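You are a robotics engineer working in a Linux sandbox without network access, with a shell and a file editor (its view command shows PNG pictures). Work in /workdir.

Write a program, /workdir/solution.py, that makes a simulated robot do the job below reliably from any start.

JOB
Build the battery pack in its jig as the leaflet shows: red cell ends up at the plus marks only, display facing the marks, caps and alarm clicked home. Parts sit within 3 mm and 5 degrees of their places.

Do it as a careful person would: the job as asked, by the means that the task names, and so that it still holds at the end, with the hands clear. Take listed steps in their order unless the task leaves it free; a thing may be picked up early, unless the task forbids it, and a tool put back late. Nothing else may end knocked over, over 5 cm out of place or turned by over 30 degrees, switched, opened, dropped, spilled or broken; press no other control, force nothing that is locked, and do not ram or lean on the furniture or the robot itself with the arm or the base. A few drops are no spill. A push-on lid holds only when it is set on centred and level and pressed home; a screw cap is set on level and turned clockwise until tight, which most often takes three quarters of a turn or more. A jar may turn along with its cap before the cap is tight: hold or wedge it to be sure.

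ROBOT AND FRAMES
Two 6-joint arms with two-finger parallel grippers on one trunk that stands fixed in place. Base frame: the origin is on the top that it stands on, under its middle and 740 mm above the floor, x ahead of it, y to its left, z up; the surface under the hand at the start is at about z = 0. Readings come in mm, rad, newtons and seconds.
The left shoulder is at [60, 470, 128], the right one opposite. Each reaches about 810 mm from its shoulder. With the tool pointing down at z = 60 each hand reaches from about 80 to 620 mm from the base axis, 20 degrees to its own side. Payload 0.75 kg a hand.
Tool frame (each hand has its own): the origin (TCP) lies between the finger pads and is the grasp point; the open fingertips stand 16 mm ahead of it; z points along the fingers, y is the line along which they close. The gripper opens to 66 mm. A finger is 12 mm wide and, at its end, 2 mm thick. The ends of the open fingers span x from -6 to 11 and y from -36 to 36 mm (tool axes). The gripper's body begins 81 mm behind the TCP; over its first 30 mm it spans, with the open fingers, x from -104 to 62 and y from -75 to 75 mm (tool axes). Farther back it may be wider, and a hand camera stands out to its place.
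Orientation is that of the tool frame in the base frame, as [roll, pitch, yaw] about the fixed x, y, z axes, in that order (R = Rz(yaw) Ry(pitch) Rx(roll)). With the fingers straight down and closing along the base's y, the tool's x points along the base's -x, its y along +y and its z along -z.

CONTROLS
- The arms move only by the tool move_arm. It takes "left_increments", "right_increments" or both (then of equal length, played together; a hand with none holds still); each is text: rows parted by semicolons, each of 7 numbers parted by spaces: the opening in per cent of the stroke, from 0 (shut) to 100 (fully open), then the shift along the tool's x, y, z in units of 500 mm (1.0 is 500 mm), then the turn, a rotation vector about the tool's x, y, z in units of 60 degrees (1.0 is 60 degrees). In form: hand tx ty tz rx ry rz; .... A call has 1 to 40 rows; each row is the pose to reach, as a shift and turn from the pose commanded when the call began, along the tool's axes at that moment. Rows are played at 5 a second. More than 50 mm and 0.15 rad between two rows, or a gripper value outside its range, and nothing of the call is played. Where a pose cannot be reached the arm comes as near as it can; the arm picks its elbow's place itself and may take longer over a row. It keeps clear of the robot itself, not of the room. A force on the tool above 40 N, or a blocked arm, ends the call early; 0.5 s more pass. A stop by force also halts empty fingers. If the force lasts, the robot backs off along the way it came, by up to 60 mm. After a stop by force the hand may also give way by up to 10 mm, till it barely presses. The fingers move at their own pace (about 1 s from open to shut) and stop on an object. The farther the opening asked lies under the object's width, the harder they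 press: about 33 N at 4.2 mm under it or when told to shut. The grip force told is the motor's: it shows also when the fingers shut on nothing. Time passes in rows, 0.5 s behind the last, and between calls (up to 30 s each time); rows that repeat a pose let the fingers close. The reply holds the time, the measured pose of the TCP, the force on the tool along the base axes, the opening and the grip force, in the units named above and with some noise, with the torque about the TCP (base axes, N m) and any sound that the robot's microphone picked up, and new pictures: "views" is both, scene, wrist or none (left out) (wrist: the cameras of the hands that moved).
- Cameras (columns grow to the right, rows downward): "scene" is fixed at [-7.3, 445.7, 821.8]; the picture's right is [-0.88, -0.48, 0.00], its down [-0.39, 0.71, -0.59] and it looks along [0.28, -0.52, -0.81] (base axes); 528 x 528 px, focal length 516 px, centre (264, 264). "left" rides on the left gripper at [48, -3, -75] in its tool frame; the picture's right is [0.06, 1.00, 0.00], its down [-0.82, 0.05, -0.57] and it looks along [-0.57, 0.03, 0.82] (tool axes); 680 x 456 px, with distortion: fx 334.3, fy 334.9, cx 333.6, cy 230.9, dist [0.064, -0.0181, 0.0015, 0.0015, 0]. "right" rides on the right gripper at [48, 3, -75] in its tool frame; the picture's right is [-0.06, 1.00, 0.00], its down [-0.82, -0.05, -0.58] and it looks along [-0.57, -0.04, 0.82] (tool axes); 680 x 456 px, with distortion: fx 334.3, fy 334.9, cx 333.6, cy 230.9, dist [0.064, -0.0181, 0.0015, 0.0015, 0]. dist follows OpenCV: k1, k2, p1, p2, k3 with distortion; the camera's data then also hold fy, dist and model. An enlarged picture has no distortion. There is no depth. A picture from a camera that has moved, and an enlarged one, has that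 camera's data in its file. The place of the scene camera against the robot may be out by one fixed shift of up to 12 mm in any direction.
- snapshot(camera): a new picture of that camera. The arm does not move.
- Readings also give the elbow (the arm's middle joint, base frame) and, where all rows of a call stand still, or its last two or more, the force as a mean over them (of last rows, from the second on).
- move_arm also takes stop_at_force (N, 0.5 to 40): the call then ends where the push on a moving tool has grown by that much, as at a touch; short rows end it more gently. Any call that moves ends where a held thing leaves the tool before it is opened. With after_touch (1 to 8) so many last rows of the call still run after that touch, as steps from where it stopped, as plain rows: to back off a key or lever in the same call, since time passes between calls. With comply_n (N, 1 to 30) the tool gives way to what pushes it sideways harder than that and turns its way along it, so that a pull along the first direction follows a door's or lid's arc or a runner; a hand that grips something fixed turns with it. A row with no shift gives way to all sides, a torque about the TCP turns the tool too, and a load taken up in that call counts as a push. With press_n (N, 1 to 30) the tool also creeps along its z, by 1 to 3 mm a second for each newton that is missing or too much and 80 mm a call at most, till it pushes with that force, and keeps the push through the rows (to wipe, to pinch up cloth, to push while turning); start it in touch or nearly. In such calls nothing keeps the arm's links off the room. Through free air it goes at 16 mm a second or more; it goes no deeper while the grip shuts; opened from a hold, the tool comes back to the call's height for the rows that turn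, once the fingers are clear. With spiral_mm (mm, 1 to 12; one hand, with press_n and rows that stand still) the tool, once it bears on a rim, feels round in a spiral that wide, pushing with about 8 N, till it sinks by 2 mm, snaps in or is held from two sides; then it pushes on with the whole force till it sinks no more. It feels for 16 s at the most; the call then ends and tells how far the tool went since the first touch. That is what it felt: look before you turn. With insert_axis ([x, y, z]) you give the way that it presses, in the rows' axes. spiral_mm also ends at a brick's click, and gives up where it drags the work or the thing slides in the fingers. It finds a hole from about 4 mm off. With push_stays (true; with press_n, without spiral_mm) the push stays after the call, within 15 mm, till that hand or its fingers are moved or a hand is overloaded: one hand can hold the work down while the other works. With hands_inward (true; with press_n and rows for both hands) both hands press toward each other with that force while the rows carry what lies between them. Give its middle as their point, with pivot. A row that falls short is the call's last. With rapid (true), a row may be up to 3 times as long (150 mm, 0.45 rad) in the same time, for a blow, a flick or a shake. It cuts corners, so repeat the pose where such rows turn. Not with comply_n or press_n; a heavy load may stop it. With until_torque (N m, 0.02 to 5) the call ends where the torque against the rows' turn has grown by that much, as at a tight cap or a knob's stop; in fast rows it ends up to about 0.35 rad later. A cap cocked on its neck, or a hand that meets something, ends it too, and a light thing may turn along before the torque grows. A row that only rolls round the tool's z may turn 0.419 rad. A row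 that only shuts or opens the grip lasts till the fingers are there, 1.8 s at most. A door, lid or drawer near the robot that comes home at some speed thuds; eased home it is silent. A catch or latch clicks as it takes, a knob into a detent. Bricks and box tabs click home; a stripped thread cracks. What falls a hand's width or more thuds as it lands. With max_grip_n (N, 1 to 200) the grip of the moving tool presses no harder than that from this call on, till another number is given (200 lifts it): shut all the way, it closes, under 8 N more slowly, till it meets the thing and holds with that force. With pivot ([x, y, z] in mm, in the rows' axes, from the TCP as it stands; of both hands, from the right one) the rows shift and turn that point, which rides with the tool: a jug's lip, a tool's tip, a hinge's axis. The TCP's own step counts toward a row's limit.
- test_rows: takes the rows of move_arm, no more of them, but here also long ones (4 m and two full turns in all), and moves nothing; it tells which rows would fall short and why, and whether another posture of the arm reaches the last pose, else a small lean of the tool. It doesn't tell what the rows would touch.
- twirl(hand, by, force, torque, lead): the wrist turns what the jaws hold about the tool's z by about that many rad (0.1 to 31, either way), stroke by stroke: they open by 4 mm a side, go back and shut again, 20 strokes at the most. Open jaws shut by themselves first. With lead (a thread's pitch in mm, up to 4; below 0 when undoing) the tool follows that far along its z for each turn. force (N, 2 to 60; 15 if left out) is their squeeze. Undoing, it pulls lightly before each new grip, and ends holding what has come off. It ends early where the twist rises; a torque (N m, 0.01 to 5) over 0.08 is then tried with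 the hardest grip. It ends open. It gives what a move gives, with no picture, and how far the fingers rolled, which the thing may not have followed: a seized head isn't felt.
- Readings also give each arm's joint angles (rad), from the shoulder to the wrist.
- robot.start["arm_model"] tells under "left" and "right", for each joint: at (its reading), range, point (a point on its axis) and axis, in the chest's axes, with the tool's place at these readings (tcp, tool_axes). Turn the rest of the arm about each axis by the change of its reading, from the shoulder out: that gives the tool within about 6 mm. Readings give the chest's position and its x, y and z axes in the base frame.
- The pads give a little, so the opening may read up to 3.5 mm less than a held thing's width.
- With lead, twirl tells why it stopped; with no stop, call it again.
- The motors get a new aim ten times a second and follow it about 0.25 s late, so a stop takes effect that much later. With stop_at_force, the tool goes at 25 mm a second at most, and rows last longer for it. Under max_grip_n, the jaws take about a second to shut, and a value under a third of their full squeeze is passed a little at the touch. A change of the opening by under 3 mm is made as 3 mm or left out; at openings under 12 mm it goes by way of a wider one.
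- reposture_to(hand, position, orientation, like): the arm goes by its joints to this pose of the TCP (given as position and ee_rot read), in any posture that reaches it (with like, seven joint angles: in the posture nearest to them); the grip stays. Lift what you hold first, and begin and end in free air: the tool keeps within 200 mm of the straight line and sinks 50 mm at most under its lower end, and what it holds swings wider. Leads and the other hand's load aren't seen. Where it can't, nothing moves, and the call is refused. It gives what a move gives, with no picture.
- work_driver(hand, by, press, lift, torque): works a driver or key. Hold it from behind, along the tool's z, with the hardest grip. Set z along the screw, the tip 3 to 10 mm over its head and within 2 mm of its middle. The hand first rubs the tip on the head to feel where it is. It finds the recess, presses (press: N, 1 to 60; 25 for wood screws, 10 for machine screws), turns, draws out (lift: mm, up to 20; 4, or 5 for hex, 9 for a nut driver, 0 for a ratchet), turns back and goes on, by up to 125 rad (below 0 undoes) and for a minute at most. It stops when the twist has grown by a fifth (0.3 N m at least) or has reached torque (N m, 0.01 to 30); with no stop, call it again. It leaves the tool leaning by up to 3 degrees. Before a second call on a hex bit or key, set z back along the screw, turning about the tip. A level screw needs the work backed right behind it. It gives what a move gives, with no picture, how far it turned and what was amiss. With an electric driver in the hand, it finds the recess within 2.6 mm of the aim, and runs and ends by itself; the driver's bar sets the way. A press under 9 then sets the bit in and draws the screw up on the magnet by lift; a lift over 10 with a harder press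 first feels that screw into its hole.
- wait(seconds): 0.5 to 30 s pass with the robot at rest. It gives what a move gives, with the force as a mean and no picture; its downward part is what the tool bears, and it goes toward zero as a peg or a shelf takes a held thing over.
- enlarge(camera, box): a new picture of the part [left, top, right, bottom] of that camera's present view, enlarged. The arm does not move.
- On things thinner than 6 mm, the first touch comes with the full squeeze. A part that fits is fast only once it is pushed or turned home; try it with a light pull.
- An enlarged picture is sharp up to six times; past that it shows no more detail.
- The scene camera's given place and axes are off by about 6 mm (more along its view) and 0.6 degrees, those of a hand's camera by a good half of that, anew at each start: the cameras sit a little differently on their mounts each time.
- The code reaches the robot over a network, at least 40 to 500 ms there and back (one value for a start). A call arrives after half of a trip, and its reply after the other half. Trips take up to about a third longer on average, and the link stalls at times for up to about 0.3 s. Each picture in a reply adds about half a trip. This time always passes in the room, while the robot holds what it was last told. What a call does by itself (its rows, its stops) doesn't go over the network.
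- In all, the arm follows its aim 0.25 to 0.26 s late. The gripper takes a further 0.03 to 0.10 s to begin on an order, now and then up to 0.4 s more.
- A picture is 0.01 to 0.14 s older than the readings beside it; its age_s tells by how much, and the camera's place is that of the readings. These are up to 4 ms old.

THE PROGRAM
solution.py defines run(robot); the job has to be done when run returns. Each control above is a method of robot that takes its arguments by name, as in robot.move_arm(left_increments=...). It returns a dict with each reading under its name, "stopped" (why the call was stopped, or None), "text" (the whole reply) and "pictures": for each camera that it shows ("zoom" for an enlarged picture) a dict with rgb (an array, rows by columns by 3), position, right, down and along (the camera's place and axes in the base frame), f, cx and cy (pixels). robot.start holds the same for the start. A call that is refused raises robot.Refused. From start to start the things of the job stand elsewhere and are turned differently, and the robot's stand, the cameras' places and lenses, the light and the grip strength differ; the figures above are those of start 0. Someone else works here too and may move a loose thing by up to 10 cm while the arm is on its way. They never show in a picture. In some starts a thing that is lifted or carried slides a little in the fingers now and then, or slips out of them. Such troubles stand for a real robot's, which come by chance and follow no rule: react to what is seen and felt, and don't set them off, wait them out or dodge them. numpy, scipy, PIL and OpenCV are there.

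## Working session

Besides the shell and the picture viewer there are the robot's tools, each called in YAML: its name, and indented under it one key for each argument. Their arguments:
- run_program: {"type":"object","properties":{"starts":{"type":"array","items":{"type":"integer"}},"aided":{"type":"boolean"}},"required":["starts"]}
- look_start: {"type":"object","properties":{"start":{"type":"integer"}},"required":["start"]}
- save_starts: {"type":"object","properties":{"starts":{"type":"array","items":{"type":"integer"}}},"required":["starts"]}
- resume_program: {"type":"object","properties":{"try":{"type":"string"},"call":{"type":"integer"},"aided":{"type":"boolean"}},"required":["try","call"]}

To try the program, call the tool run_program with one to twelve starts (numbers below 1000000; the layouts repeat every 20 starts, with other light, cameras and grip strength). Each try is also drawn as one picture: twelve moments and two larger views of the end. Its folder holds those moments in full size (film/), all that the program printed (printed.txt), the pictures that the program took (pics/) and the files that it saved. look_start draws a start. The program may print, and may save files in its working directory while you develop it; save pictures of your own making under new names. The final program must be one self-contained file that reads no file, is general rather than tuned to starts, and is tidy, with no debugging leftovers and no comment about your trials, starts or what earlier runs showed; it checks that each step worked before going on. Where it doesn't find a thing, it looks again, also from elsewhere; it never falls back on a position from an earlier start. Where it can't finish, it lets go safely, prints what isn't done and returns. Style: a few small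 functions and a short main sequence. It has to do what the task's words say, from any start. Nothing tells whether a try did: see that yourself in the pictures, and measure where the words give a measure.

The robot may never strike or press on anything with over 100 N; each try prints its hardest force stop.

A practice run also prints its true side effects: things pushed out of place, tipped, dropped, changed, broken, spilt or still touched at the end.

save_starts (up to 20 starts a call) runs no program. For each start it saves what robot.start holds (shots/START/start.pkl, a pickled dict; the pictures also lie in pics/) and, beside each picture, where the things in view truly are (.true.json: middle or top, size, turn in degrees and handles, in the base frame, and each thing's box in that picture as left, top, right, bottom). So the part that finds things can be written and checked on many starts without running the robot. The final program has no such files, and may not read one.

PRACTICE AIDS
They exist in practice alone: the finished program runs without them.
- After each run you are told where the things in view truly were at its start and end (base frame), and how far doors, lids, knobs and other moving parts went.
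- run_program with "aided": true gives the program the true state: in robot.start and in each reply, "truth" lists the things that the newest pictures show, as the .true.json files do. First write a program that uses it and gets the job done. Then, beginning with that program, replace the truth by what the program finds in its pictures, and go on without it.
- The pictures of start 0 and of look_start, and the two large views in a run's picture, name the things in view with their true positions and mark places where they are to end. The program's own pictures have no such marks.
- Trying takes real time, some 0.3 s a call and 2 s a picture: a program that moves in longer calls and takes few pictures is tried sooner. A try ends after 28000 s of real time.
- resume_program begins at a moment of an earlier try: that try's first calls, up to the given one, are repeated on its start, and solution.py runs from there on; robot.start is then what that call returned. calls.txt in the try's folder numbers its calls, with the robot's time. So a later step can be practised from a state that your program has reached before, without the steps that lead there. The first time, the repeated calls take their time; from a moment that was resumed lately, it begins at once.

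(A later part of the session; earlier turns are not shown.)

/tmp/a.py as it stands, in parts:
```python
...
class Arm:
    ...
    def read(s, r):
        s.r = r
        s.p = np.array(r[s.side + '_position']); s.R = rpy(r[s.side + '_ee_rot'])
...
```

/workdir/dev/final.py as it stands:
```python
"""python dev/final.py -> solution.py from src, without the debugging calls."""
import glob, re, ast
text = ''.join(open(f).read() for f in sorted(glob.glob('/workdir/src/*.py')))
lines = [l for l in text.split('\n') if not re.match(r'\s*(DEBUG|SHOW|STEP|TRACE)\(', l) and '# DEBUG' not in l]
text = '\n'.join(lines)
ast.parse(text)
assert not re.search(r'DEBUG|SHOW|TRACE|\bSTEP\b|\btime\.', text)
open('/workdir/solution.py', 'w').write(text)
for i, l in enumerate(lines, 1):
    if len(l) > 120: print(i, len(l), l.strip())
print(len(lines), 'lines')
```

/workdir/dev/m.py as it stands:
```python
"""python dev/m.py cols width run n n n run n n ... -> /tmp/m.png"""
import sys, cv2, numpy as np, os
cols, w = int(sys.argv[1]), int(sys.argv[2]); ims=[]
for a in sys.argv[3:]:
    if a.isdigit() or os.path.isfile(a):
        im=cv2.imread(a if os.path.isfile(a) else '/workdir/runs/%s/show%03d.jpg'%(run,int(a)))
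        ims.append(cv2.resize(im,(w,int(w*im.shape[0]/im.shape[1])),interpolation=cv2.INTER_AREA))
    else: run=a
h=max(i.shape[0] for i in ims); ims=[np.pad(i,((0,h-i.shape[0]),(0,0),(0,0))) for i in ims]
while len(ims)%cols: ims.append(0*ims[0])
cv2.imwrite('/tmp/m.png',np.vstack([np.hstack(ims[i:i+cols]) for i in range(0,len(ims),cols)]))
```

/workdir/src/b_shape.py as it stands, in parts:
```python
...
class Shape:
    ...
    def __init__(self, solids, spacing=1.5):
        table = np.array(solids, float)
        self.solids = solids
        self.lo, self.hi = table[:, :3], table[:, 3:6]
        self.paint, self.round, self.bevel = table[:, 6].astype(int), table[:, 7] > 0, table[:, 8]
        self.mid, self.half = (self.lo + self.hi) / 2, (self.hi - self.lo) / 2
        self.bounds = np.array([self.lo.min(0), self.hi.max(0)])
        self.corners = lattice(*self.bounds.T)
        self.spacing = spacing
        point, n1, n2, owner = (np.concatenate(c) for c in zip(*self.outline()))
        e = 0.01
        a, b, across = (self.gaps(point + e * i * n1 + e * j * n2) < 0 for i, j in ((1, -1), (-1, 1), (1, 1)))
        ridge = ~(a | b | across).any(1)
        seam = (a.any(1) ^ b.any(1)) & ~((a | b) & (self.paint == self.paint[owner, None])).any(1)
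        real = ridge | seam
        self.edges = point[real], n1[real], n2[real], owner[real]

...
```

View /tmp/m1.png

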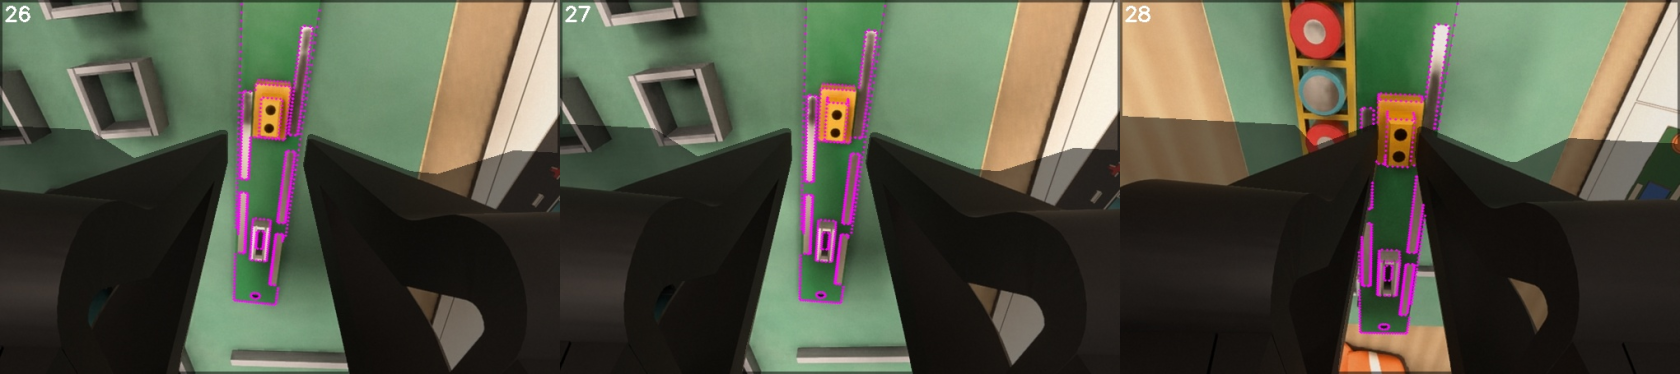

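View /tmp/m.png

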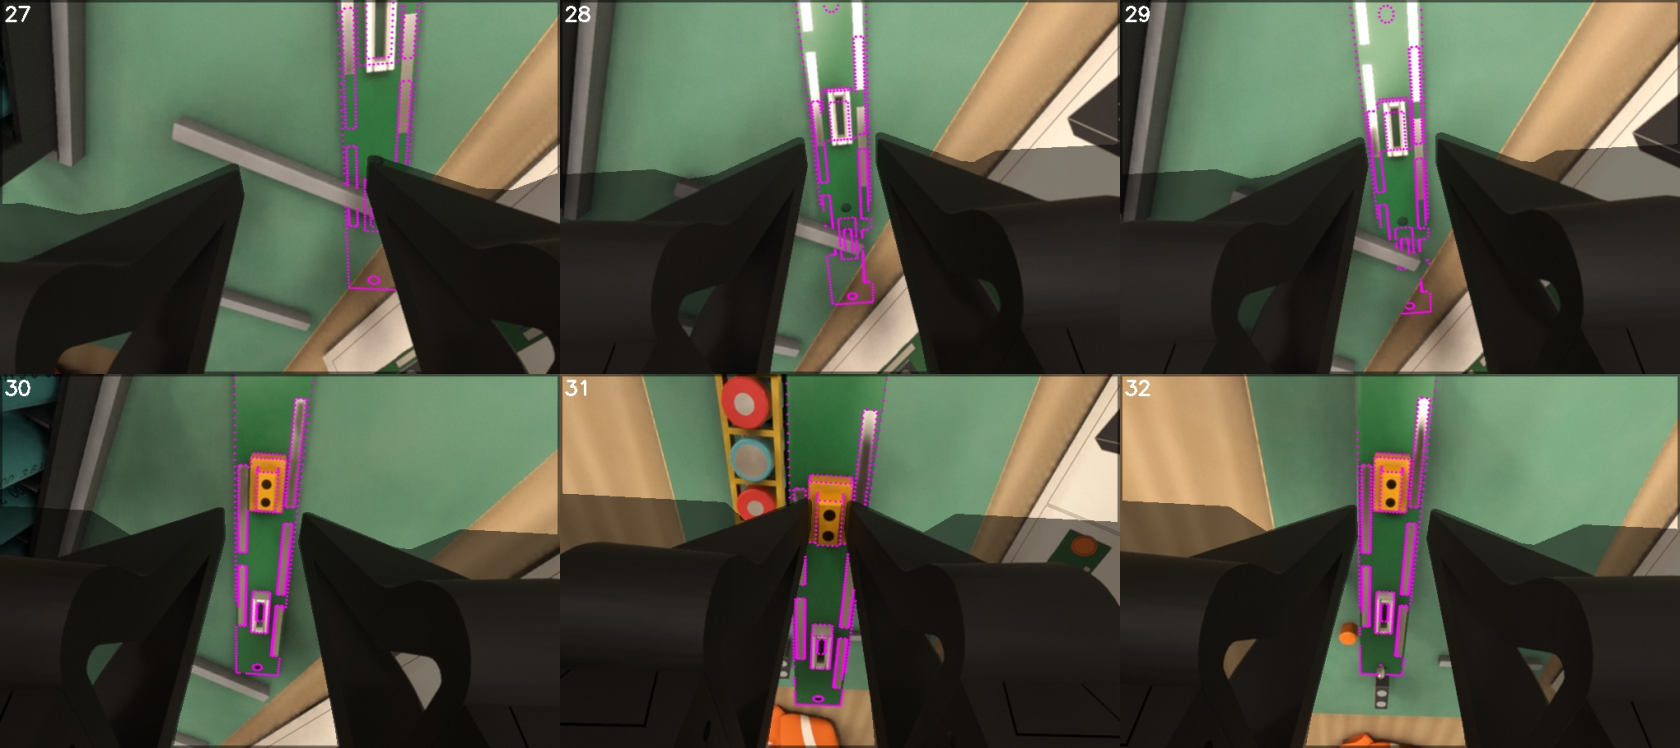

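```bash
cd /workdir && cat > dev/shares.py <<'E'
import re, glob, sys, collections, numpy as np
out = collections.defaultdict(list)
for f in sorted(glob.glob('runs/02[56]*/debug.txt')):
    L = [l for l in open(f) if not l.startswith('    step')]
    kind, state = None, None
    for i, l in enumerate(L):
        if l.startswith('MOVE'):
            kind, state = re.match(r'MOVE ([a-z ]+)', l).group(1).strip(), 'pick'
        if 'gripped' in l: state = 'hand'
        if l.startswith('  left'): state = 'after'
        m = re.match(r'  refit share ([\d.]+)', l)
        if m:
            nxt = L[i + 2].strip()[:60]
            out[kind, state].append((float(m.group(1)), f[5:17], L[i + 1].strip(), nxt))
for k, v in sorted(out.items()):
    s = np.array([x[0] for x in v]); print(k, len(s), np.percentile(s, [0, 5, 25, 50]).round(2))
    for x in sorted(v):
        if x[0] < 0.5: print('      ', x)
E
python dev/shares.py
```

```text
('alarm', 'after') 1 [0.51 0.51 0.51 0.51]
('alarm', 'hand') 40 [0.41 0.54 0.64 0.7 ]
       (0.41, '026_start336', '[show 47]', 'sight right share 0.76 [-0.42  1.31  0.41 -0.04  0.12  0.03]')
       (0.46, '026_start336', '[show 55]', 'sight right share 0.74 [-0.43  1.27  0.21 -0.05  0.07 -0.  ]')
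('alarm', 'pick') 40 [0.48 0.58 0.65 0.72]
       (0.48, '026_start323', '[show 42]', 'gripped 36.9 of 38.0 [ 0.61  0.13 -1.97  0.07  0.11  0.04]')
('cell', 'after') 126 [0.58 0.63 0.69 0.73]
('cell', 'hand') 135 [0.58 0.63 0.67 0.71]
('cell', 'pick') 144 [0.52 0.55 0.6  0.66]
('contact board', 'after') 25 [0.56 0.66 0.69 0.77]
('contact board', 'hand') 21 [0.68 0.69 0.76 0.79]
('contact board', 'pick') 28 [0.34 0.35 0.68 0.78]
       (0.34, '026_start304', '[show 28]', 'MOVE contact board [409.28 -51.52  18.67] right cost 12.5 Tr')
       (0.35, '026_start304', '[show 27]', 'MOVE contact board [408.74 -52.58  19.31] right cost 11.3 Tr')
       (0.36, '026_start304', '[show 29]', 'gripped 7.9 of 13.8 [ 1.2   1.18 -1.46 -0.26 -0.11 -0.02]')
('lock cap', 'after') 1 [0.77 0.77 0.77 0.77]
('lock cap', 'hand') 43 [0.6  0.67 0.73 0.78]
('lock cap', 'pick') 46 [0.   0.11 0.75 0.82]
       (0.0, '025_start309', '[show 34]', 'TROUBLE the lock cap is not where it was')
       (0.0, '026_start325', '[show 48]', 'TROUBLE the lock cap is not where it was')
       (0.0, '026_start327', '[show 34]', 'TROUBLE the lock cap is not where it was')
       (0.45, '025_start310', '[show 40]', 'gripped 14.4 of 16.0 [-0.18  0.06  0.13  0.21  0.53 -0.03]')
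('socket cap', 'hand') 41 [0.4  0.57 0.68 0.73]
       (0.4, '026_start339', '[show 52]', 'TROUBLE the socket cap has slipped')
       (0.41, '025_start318', '[show 46]', "TEXT 2188.0 None ['heard: snap']")
('socket cap', 'pick') 42 [0.   0.42 0.74 0.8 ]
       (0.0, '025_start304', '[show 53]', 'TROUBLE the socket cap is not where it was')
       (0.0, '026_start339', '[show 48]', 'TROUBLE the socket cap is not where it was')
       (0.41, '025_start313', '[show 48]', 'TROUBLE the socket cap is not where it was')
('spacer', 'after') 21 [0.55 0.56 0.67 0.71]
('spacer', 'hand') 74 [0.65 0.69 0.74 0.78]
('spacer', 'pick') 27 [0.06 0.42 0.62 0.66]
       (0.06, '025_start306', '[show 23]', 'TROUBLE the spacer is not where it was')
       (0.37, '025_start309', '[show 19]', 'gripped 27.0 of 28.0 [-0.45  0.42 -0.83 -0.27 -0.01  0.1 ]')
```

```bash
cd /workdir && python dev/m.py 3 560 025_start309 18 19 20; cp /tmp/m.png /tmp/m1.png;  python dev/m.py 4 440 026_start339 46 47 48 49 50 51 52 53 54 55 56 57; grep -v "^    step" runs/026_start339/debug.txt | grep -v "sight\|kept off" | sed -n '/show 45/,$p' | cut -c1-200
```

```text
  [show 45]
socket cap [ 133.93 -179.01    8.9 ] total 0.65 quality 0.86
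  [show 46]
  way up [ 132.83 -178.38    6.82] [-1.    0.    0.02] merit [1.16 1.16 1.07 0.88 0.78 0.76 0.7  0.62]
  [show 47]
  way up [ 133.87 -179.98    7.72] [-1.   -0.   -0.02] merit [1.13 1.13 1.13 1.04 0.65 0.6  0.58 0.55]
MOVE socket cap [ 133.87 -179.98    7.72] right cost 8.6 True t 2114.2 tilts 41 50 width 21.0 cpu 275
  refit share 0.00 [ 0.1   0.21 -0.07 -0.26 -0.07  0.43] wide 4 
  [show 48]
TROUBLE the socket cap is not where it was
socket cap [ 171.56 -123.17    6.54] total 1.55 quality 0.87
socket cap [ 173.01 -123.05    7.64] total 0.72 quality 0.90
  [show 49]
  way up [ 172.14 -123.5     7.4 ] [-1.   -0.03 -0.01] merit [1.19 1.19 1.19 1.19 1.1  0.9  0.6  0.5 ]
  [show 50]
  way up [ 171.17 -123.57    7.78] [-1.   -0.04 -0.02] merit [1.15 1.15 1.15 1.15 1.14 1.06 0.52 0.41]
MOVE socket cap [ 171.17 -123.57    7.78] right cost 9.9 True t 2336.9 tilts 31 60 width 21.0 cpu 318
  refit share 0.82 [-0.   -0.37 -2.47 -5.54 -1.58 -0.62] wide 1 
  [show 51]
  gripped 20.3 of 21.0 [ 0.04 -1.05 -0.56 -0.11 -0.24  0.13]
  refit share 0.40 [ 2.12 -0.6  -5.59  0.55 -9.3   0.04] wide 1 FLIPPED
  [show 52]
TROUBLE the socket cap has slipped
  refit share 0.65 [-1.44 -0.13  7.35  0.57  6.75  0.35] wide 1 
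  [show 53]
socket cap [ 380.07 -233.75   19.19] total 2.03 quality 0.91
socket cap [ 380.27 -234.16   18.  ] total 0.68 quality 0.85
  [show 54]
  way up [ 378.91 -234.58   18.55] [0.01 0.01 1.  ] merit [1.21 1.18 1.17 0.9  0.9  0.78 0.38 0.38]
  [show 55]
  way up [ 380.03 -233.54   17.93] [-0.02 -0.    1.  ] merit [1.15 1.15 1.15 1.12 1.11 1.11 0.42 0.41]
MOVE socket cap [ 380.03 -233.54   17.93] right cost 0.9 True t 2690.4 tilts 11 10 width 13.4 cpu 357
  refit share 0.82 [ 0.25  0.03 -0.03 -0.1   0.93  0.64] wide 1 
  [show 56]
  gripped 12.2 of 13.4 [ 0.73  0.28  0.28  0.15 -0.06 -0.05]
  refit share 0.57 [-0.91  0.46 -0.03 -0.62  2.11 -0.14] wide 4 
  [show 57]
  TEXT 2799.9 None ['heard: snap']
  left 0.4 True
END real 2087 cpu 359
```

View /tmp/m1.png

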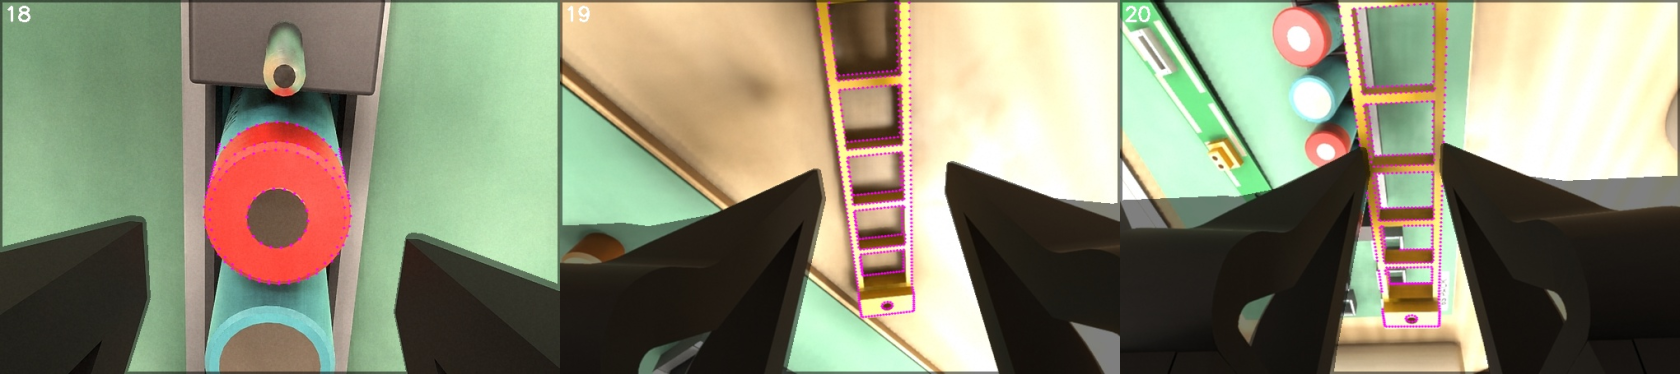

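View /tmp/m.png

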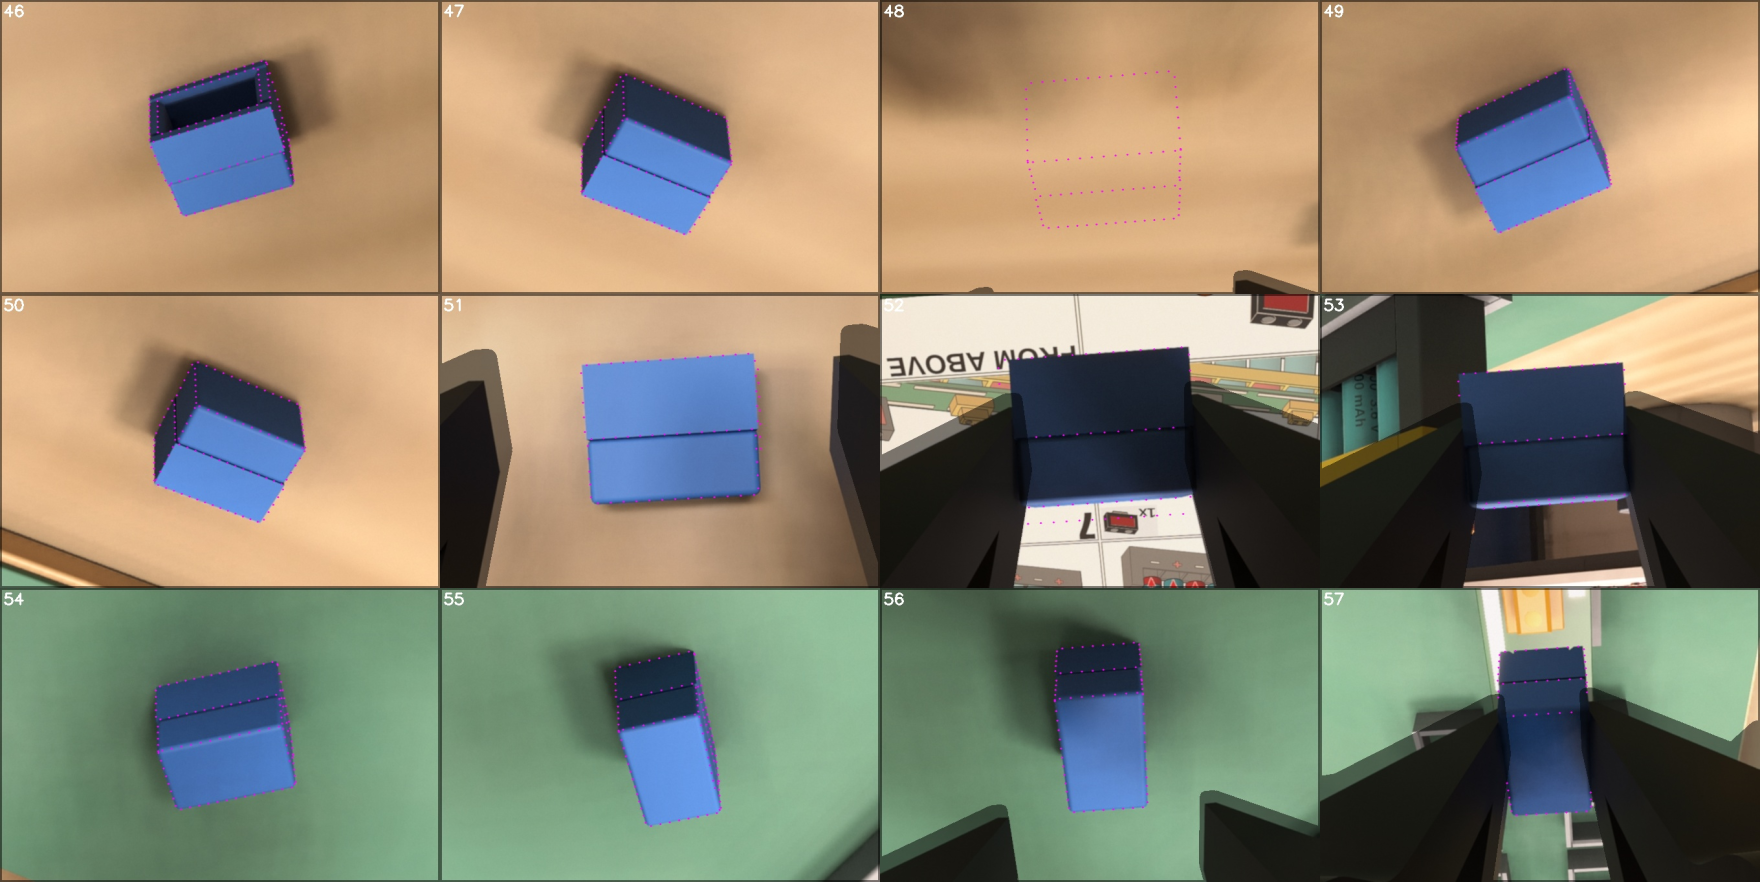

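```bash
cd /workdir && for f in runs/0*/debug.txt; do grep -v "^    step" $f | awk -v f=$f '/^MOVE/{m=$2" "$3} /TROUBLE.*left the tool/{print f, m}'; done; echo; grep -l "left the tool" runs/0*/printed.txt | wc -l; ls -d runs/01[0-9]* runs/02* | wc -l; cat runs/01[5-9]*/printed.txt runs/02*/printed.txt | cut -c1-90 | sort | uniq -c | sort -rn | head -30; cat dev/poles.py | head -40
```

```text
runs/015_start0/debug.txt contact board
runs/015_start17/debug.txt cell [226.62
runs/021_start238/debug.txt contact board
runs/025_start304/debug.txt cell [312.42
runs/026_start327/debug.txt cell [
runs/026_start337/debug.txt cell [233.38

8
92
     63 The pack is built.
     17 Trying again: the socket cap is not where it was.
      7 Trying again: the cell is not where it was.
      7 Trying again: the alarm cannot be made out.
      6 Trying again: the right arm was stopped (stopped in row 6 (right hand): the arm was blocke
      6 Trying again: the lock cap is not where it was.
      6 Trying again: the lock cap cannot be made out.
      6 Trying again: the fingers cannot get at the alarm.
      5 Trying again: the right hand is caught on something.
      5 Trying again: the right arm was stopped (stopped in row 5 (right hand): the arm was blocke
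      4 Trying again: the left arm was stopped (stopped in row 1 (left hand): the held thing left 
      4 Trying again: the fingers missed the contact board.
      3 Trying again: the right arm was stopped (stopped in row 8 (right hand): the arm was blocke
      3 Trying again: the right arm was stopped (stopped in row 1 (right hand): the held thing lef
      3 Trying again: the cell does not sit in its place.
      3 The hands are not clear yet: the right hand is caught on something.
      3 Not built in: socket cap.
      2 Trying again: the spacer is not where it was.
      2 Trying again: the socket cap is not home.
      2 Trying again: the socket cap has slipped.
      2 Trying again: the right arm was stopped (stopped in row 9 (right hand): the arm was blocke
      2 Trying again: the right arm was stopped (stopped in row 2 (right hand): the force on the t
      2 Trying again: the place is out of reach.
      2 Not built in: lock cap, alarm, socket cap.
      2 Not built in: alarm, socket cap.
      1 {'name': 'cell spacer', 'centre': [281.0, -25.0, 93.0], 'size': [181.0, 28.0, 16.0], 'yaw'
      1 {'name': 'cell spacer', 'centre': [281.0, -24.0, 101.0], 'size': [181.0, 28.0, 16.0], 'yaw
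      1 {'name': 'cell spacer', 'centre': [182.0, -34.0, 15.0], 'size': [181.0, 28.0, 16.0], 'yaw'
      1 {'name': 'cell case', 'centre': [283.0, -25.0, 51.0], 'size': [180.0, 28.0, 85.0], 'yaw': 
      1 {'name': 'cell case', 'centre': [282.0, -25.0, 51.0], 'size': [180.0, 28.0, 85.0], 'yaw': 
"""python dev/poles.py run... -> /tmp/m.png: the close-up after seating each cell, one row a run."""
import sys, glob, os, cv2, numpy as np
rows=[]
for run in sys.argv[1:]:
    P=sorted(glob.glob(run+'/pics/*.png'),key=lambda f:int(os.path.basename(f).split('_')[0]))
    n=[int(os.path.basename(f).split('_')[0]) for f in P]
    S=[P[i] for i in range(1,len(P)) if 'zoom' in P[i] and 'zoom' in P[i-1] and n[i]-n[i-1]>22][:7]
    ims=[cv2.resize(cv2.imread(f),(210,141),interpolation=cv2.INTER_AREA) for f in S]
    for im,f in zip(ims,S): cv2.putText(im,run.split('start')[-1]+' '+os.path.basename(f).split('_')[0],(3,14),0,0.5,(255,255,255),2)
    rows.append(np.hstack(ims+[0*ims[0]]*(7-len(ims))))
cv2.imwrite('/tmp/m.png',np.vstack(rows))
```

```bash
cd /workdir && python dev/poles.py runs/026* && python dev/final.py && cmp solution.py /tmp/final_candidate.py && cat > dev/lint.py <<'E'
import ast, builtins, collections
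src = open('/workdir/solution.py').read(); tree = ast.parse(src)
loads = collections.Counter(n.id for n in ast.walk(tree) if isinstance(n, ast.Name) and isinstance(n.ctx, ast.Load))
attrs = collections.Counter(n.attr for n in ast.walk(tree) if isinstance(n, ast.Attribute) and isinstance(n.ctx, ast.Load))
defined = set(dir(builtins))
for n in ast.walk(tree):
    if isinstance(n, (ast.FunctionDef, ast.ClassDef)):
        defined.add(n.name)
        if not loads[n.name] and not attrs[n.name] and not n.name.startswith('__'): print('unused def', n.name)
    if isinstance(n, ast.Name) and isinstance(n.ctx, ast.Store): defined.add(n.id)
    if isinstance(n, ast.arg): defined.add(n.arg)
    if isinstance(n, ast.alias): defined.add((n.asname or n.name)); 
    if isinstance(n, ast.alias) and not loads[n.asname or n.name]: print('unused import', n.name)
    if isinstance(n, ast.ExceptHandler) and n.name: defined.add(n.name)
    if isinstance(n, ast.Attribute) and isinstance(n.ctx, ast.Store) and not attrs[n.attr]: print('unused attr', n.attr, n.lineno)
print('undefined', set(loads) - defined)
for n in tree.body:
    if isinstance(n, ast.Assign):
        for m in ast.walk(n):
            if isinstance(m, ast.Name) and isinstance(m.ctx, ast.Store) and not loads[m.id]: print('unused global', m.id)
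for f in ast.walk(tree):
    if isinstance(f, ast.FunctionDef):
        used = {n.id for n in ast.walk(f) if isinstance(n, ast.Name) and isinstance(n.ctx, ast.Load)}
        for n in ast.walk(f):
            name = n.id if isinstance(n, ast.Name) and isinstance(n.ctx, ast.Store) else n.arg if isinstance(n, ast.arg) else None
            if name and name not in used and not name.startswith('_') and name != 'self': print('unused local', f.name, name)
        if f.end_lineno - f.lineno > 28: print('long', f.name, f.end_lineno - f.lineno + 1)
E
python dev/lint.py
```

```text
1529 lines
unused attr solids 109
undefined set()
long fit 30
long plumb 31
```

View /tmp/m.png

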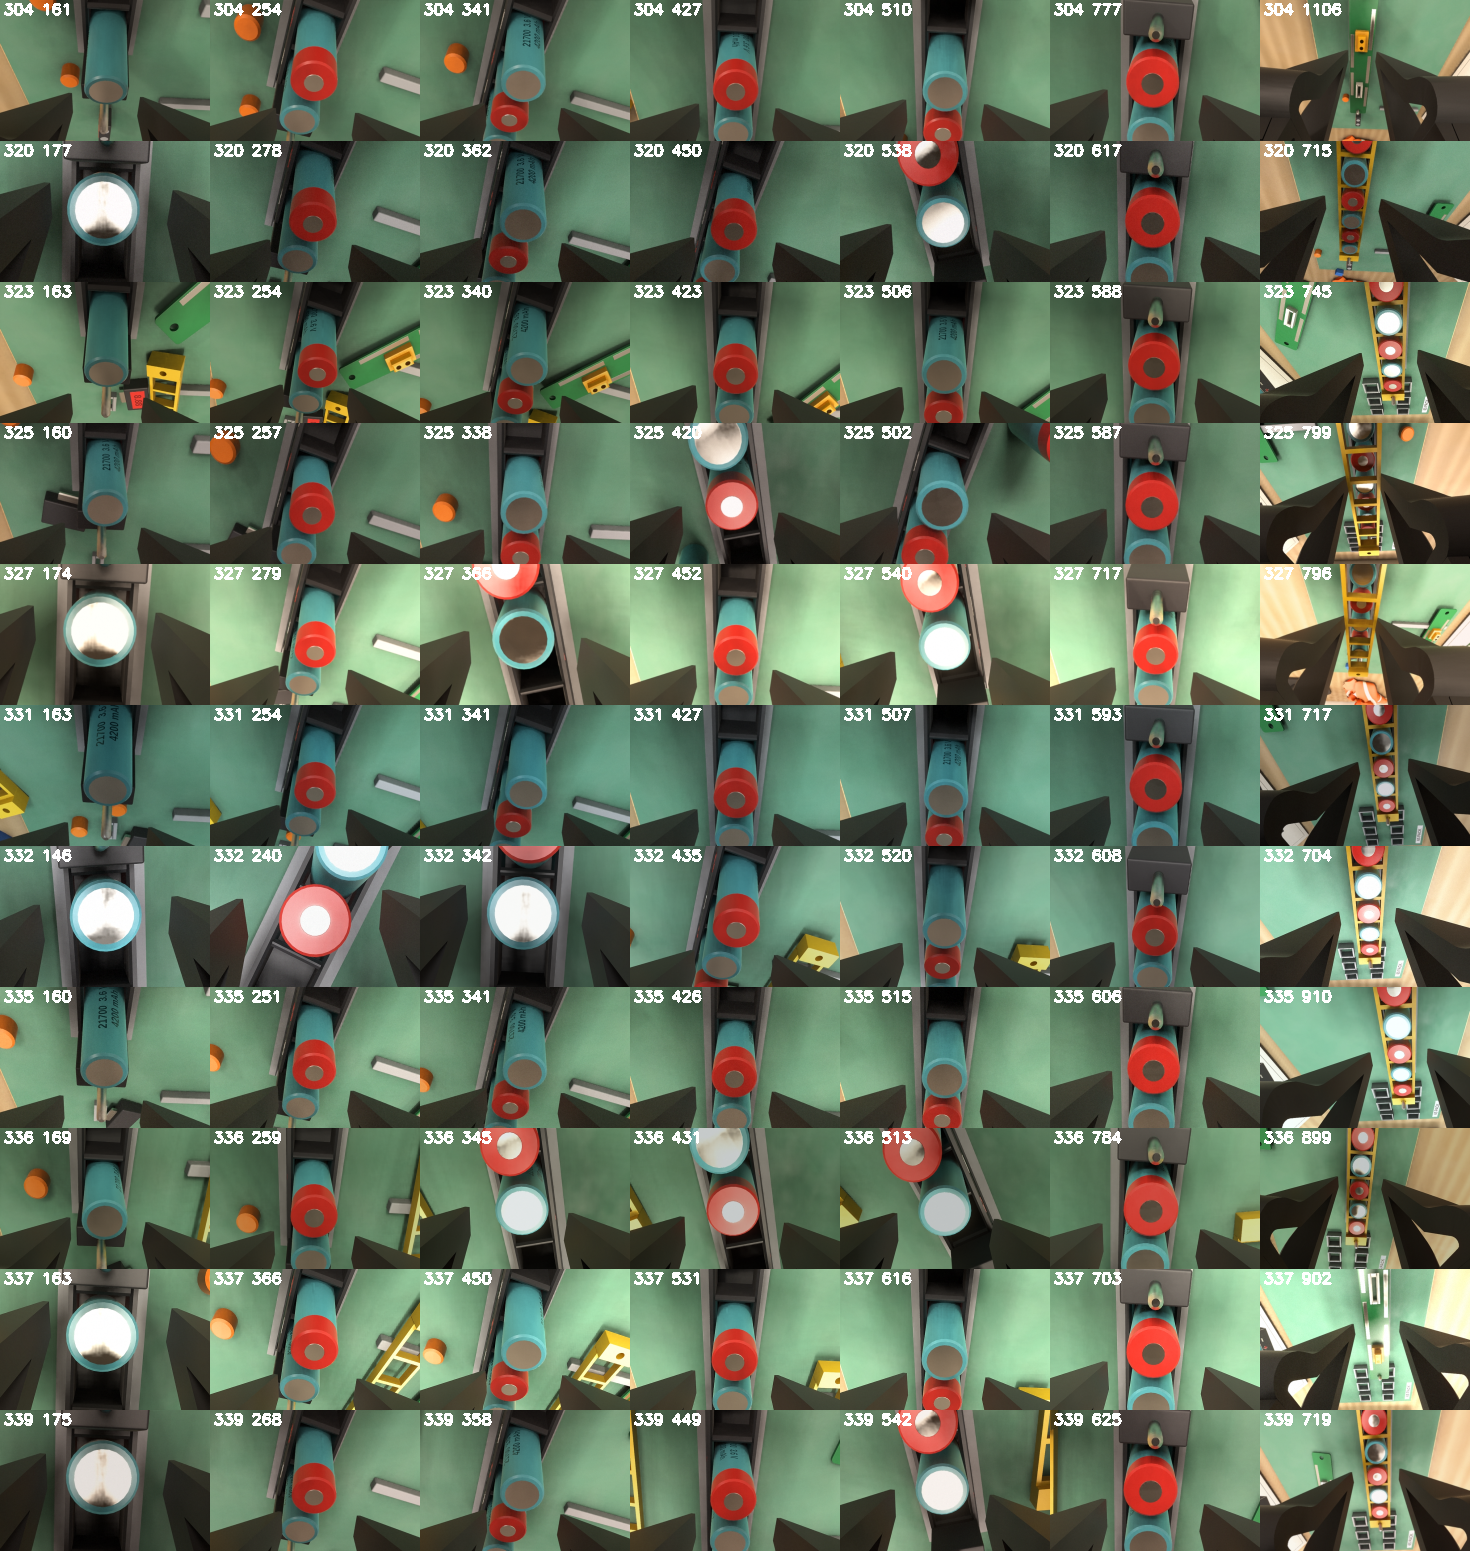

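```bash
cd /workdir && sed -i 's/^        self.solids = solids$/        self.solids = solids  # DEBUG/' src/b_shape.py && python dev/final.py && python dev/lint.py && rm -rf src_027 && cp -r src src_027 && cp solution.py /workdir/dev/final_027.py && md5sum solution.py
```

```text
1528 lines
undefined set()
long fit 30
long plumb 31
58e72891d3622c02d96142731d2ba747  solution.py
```

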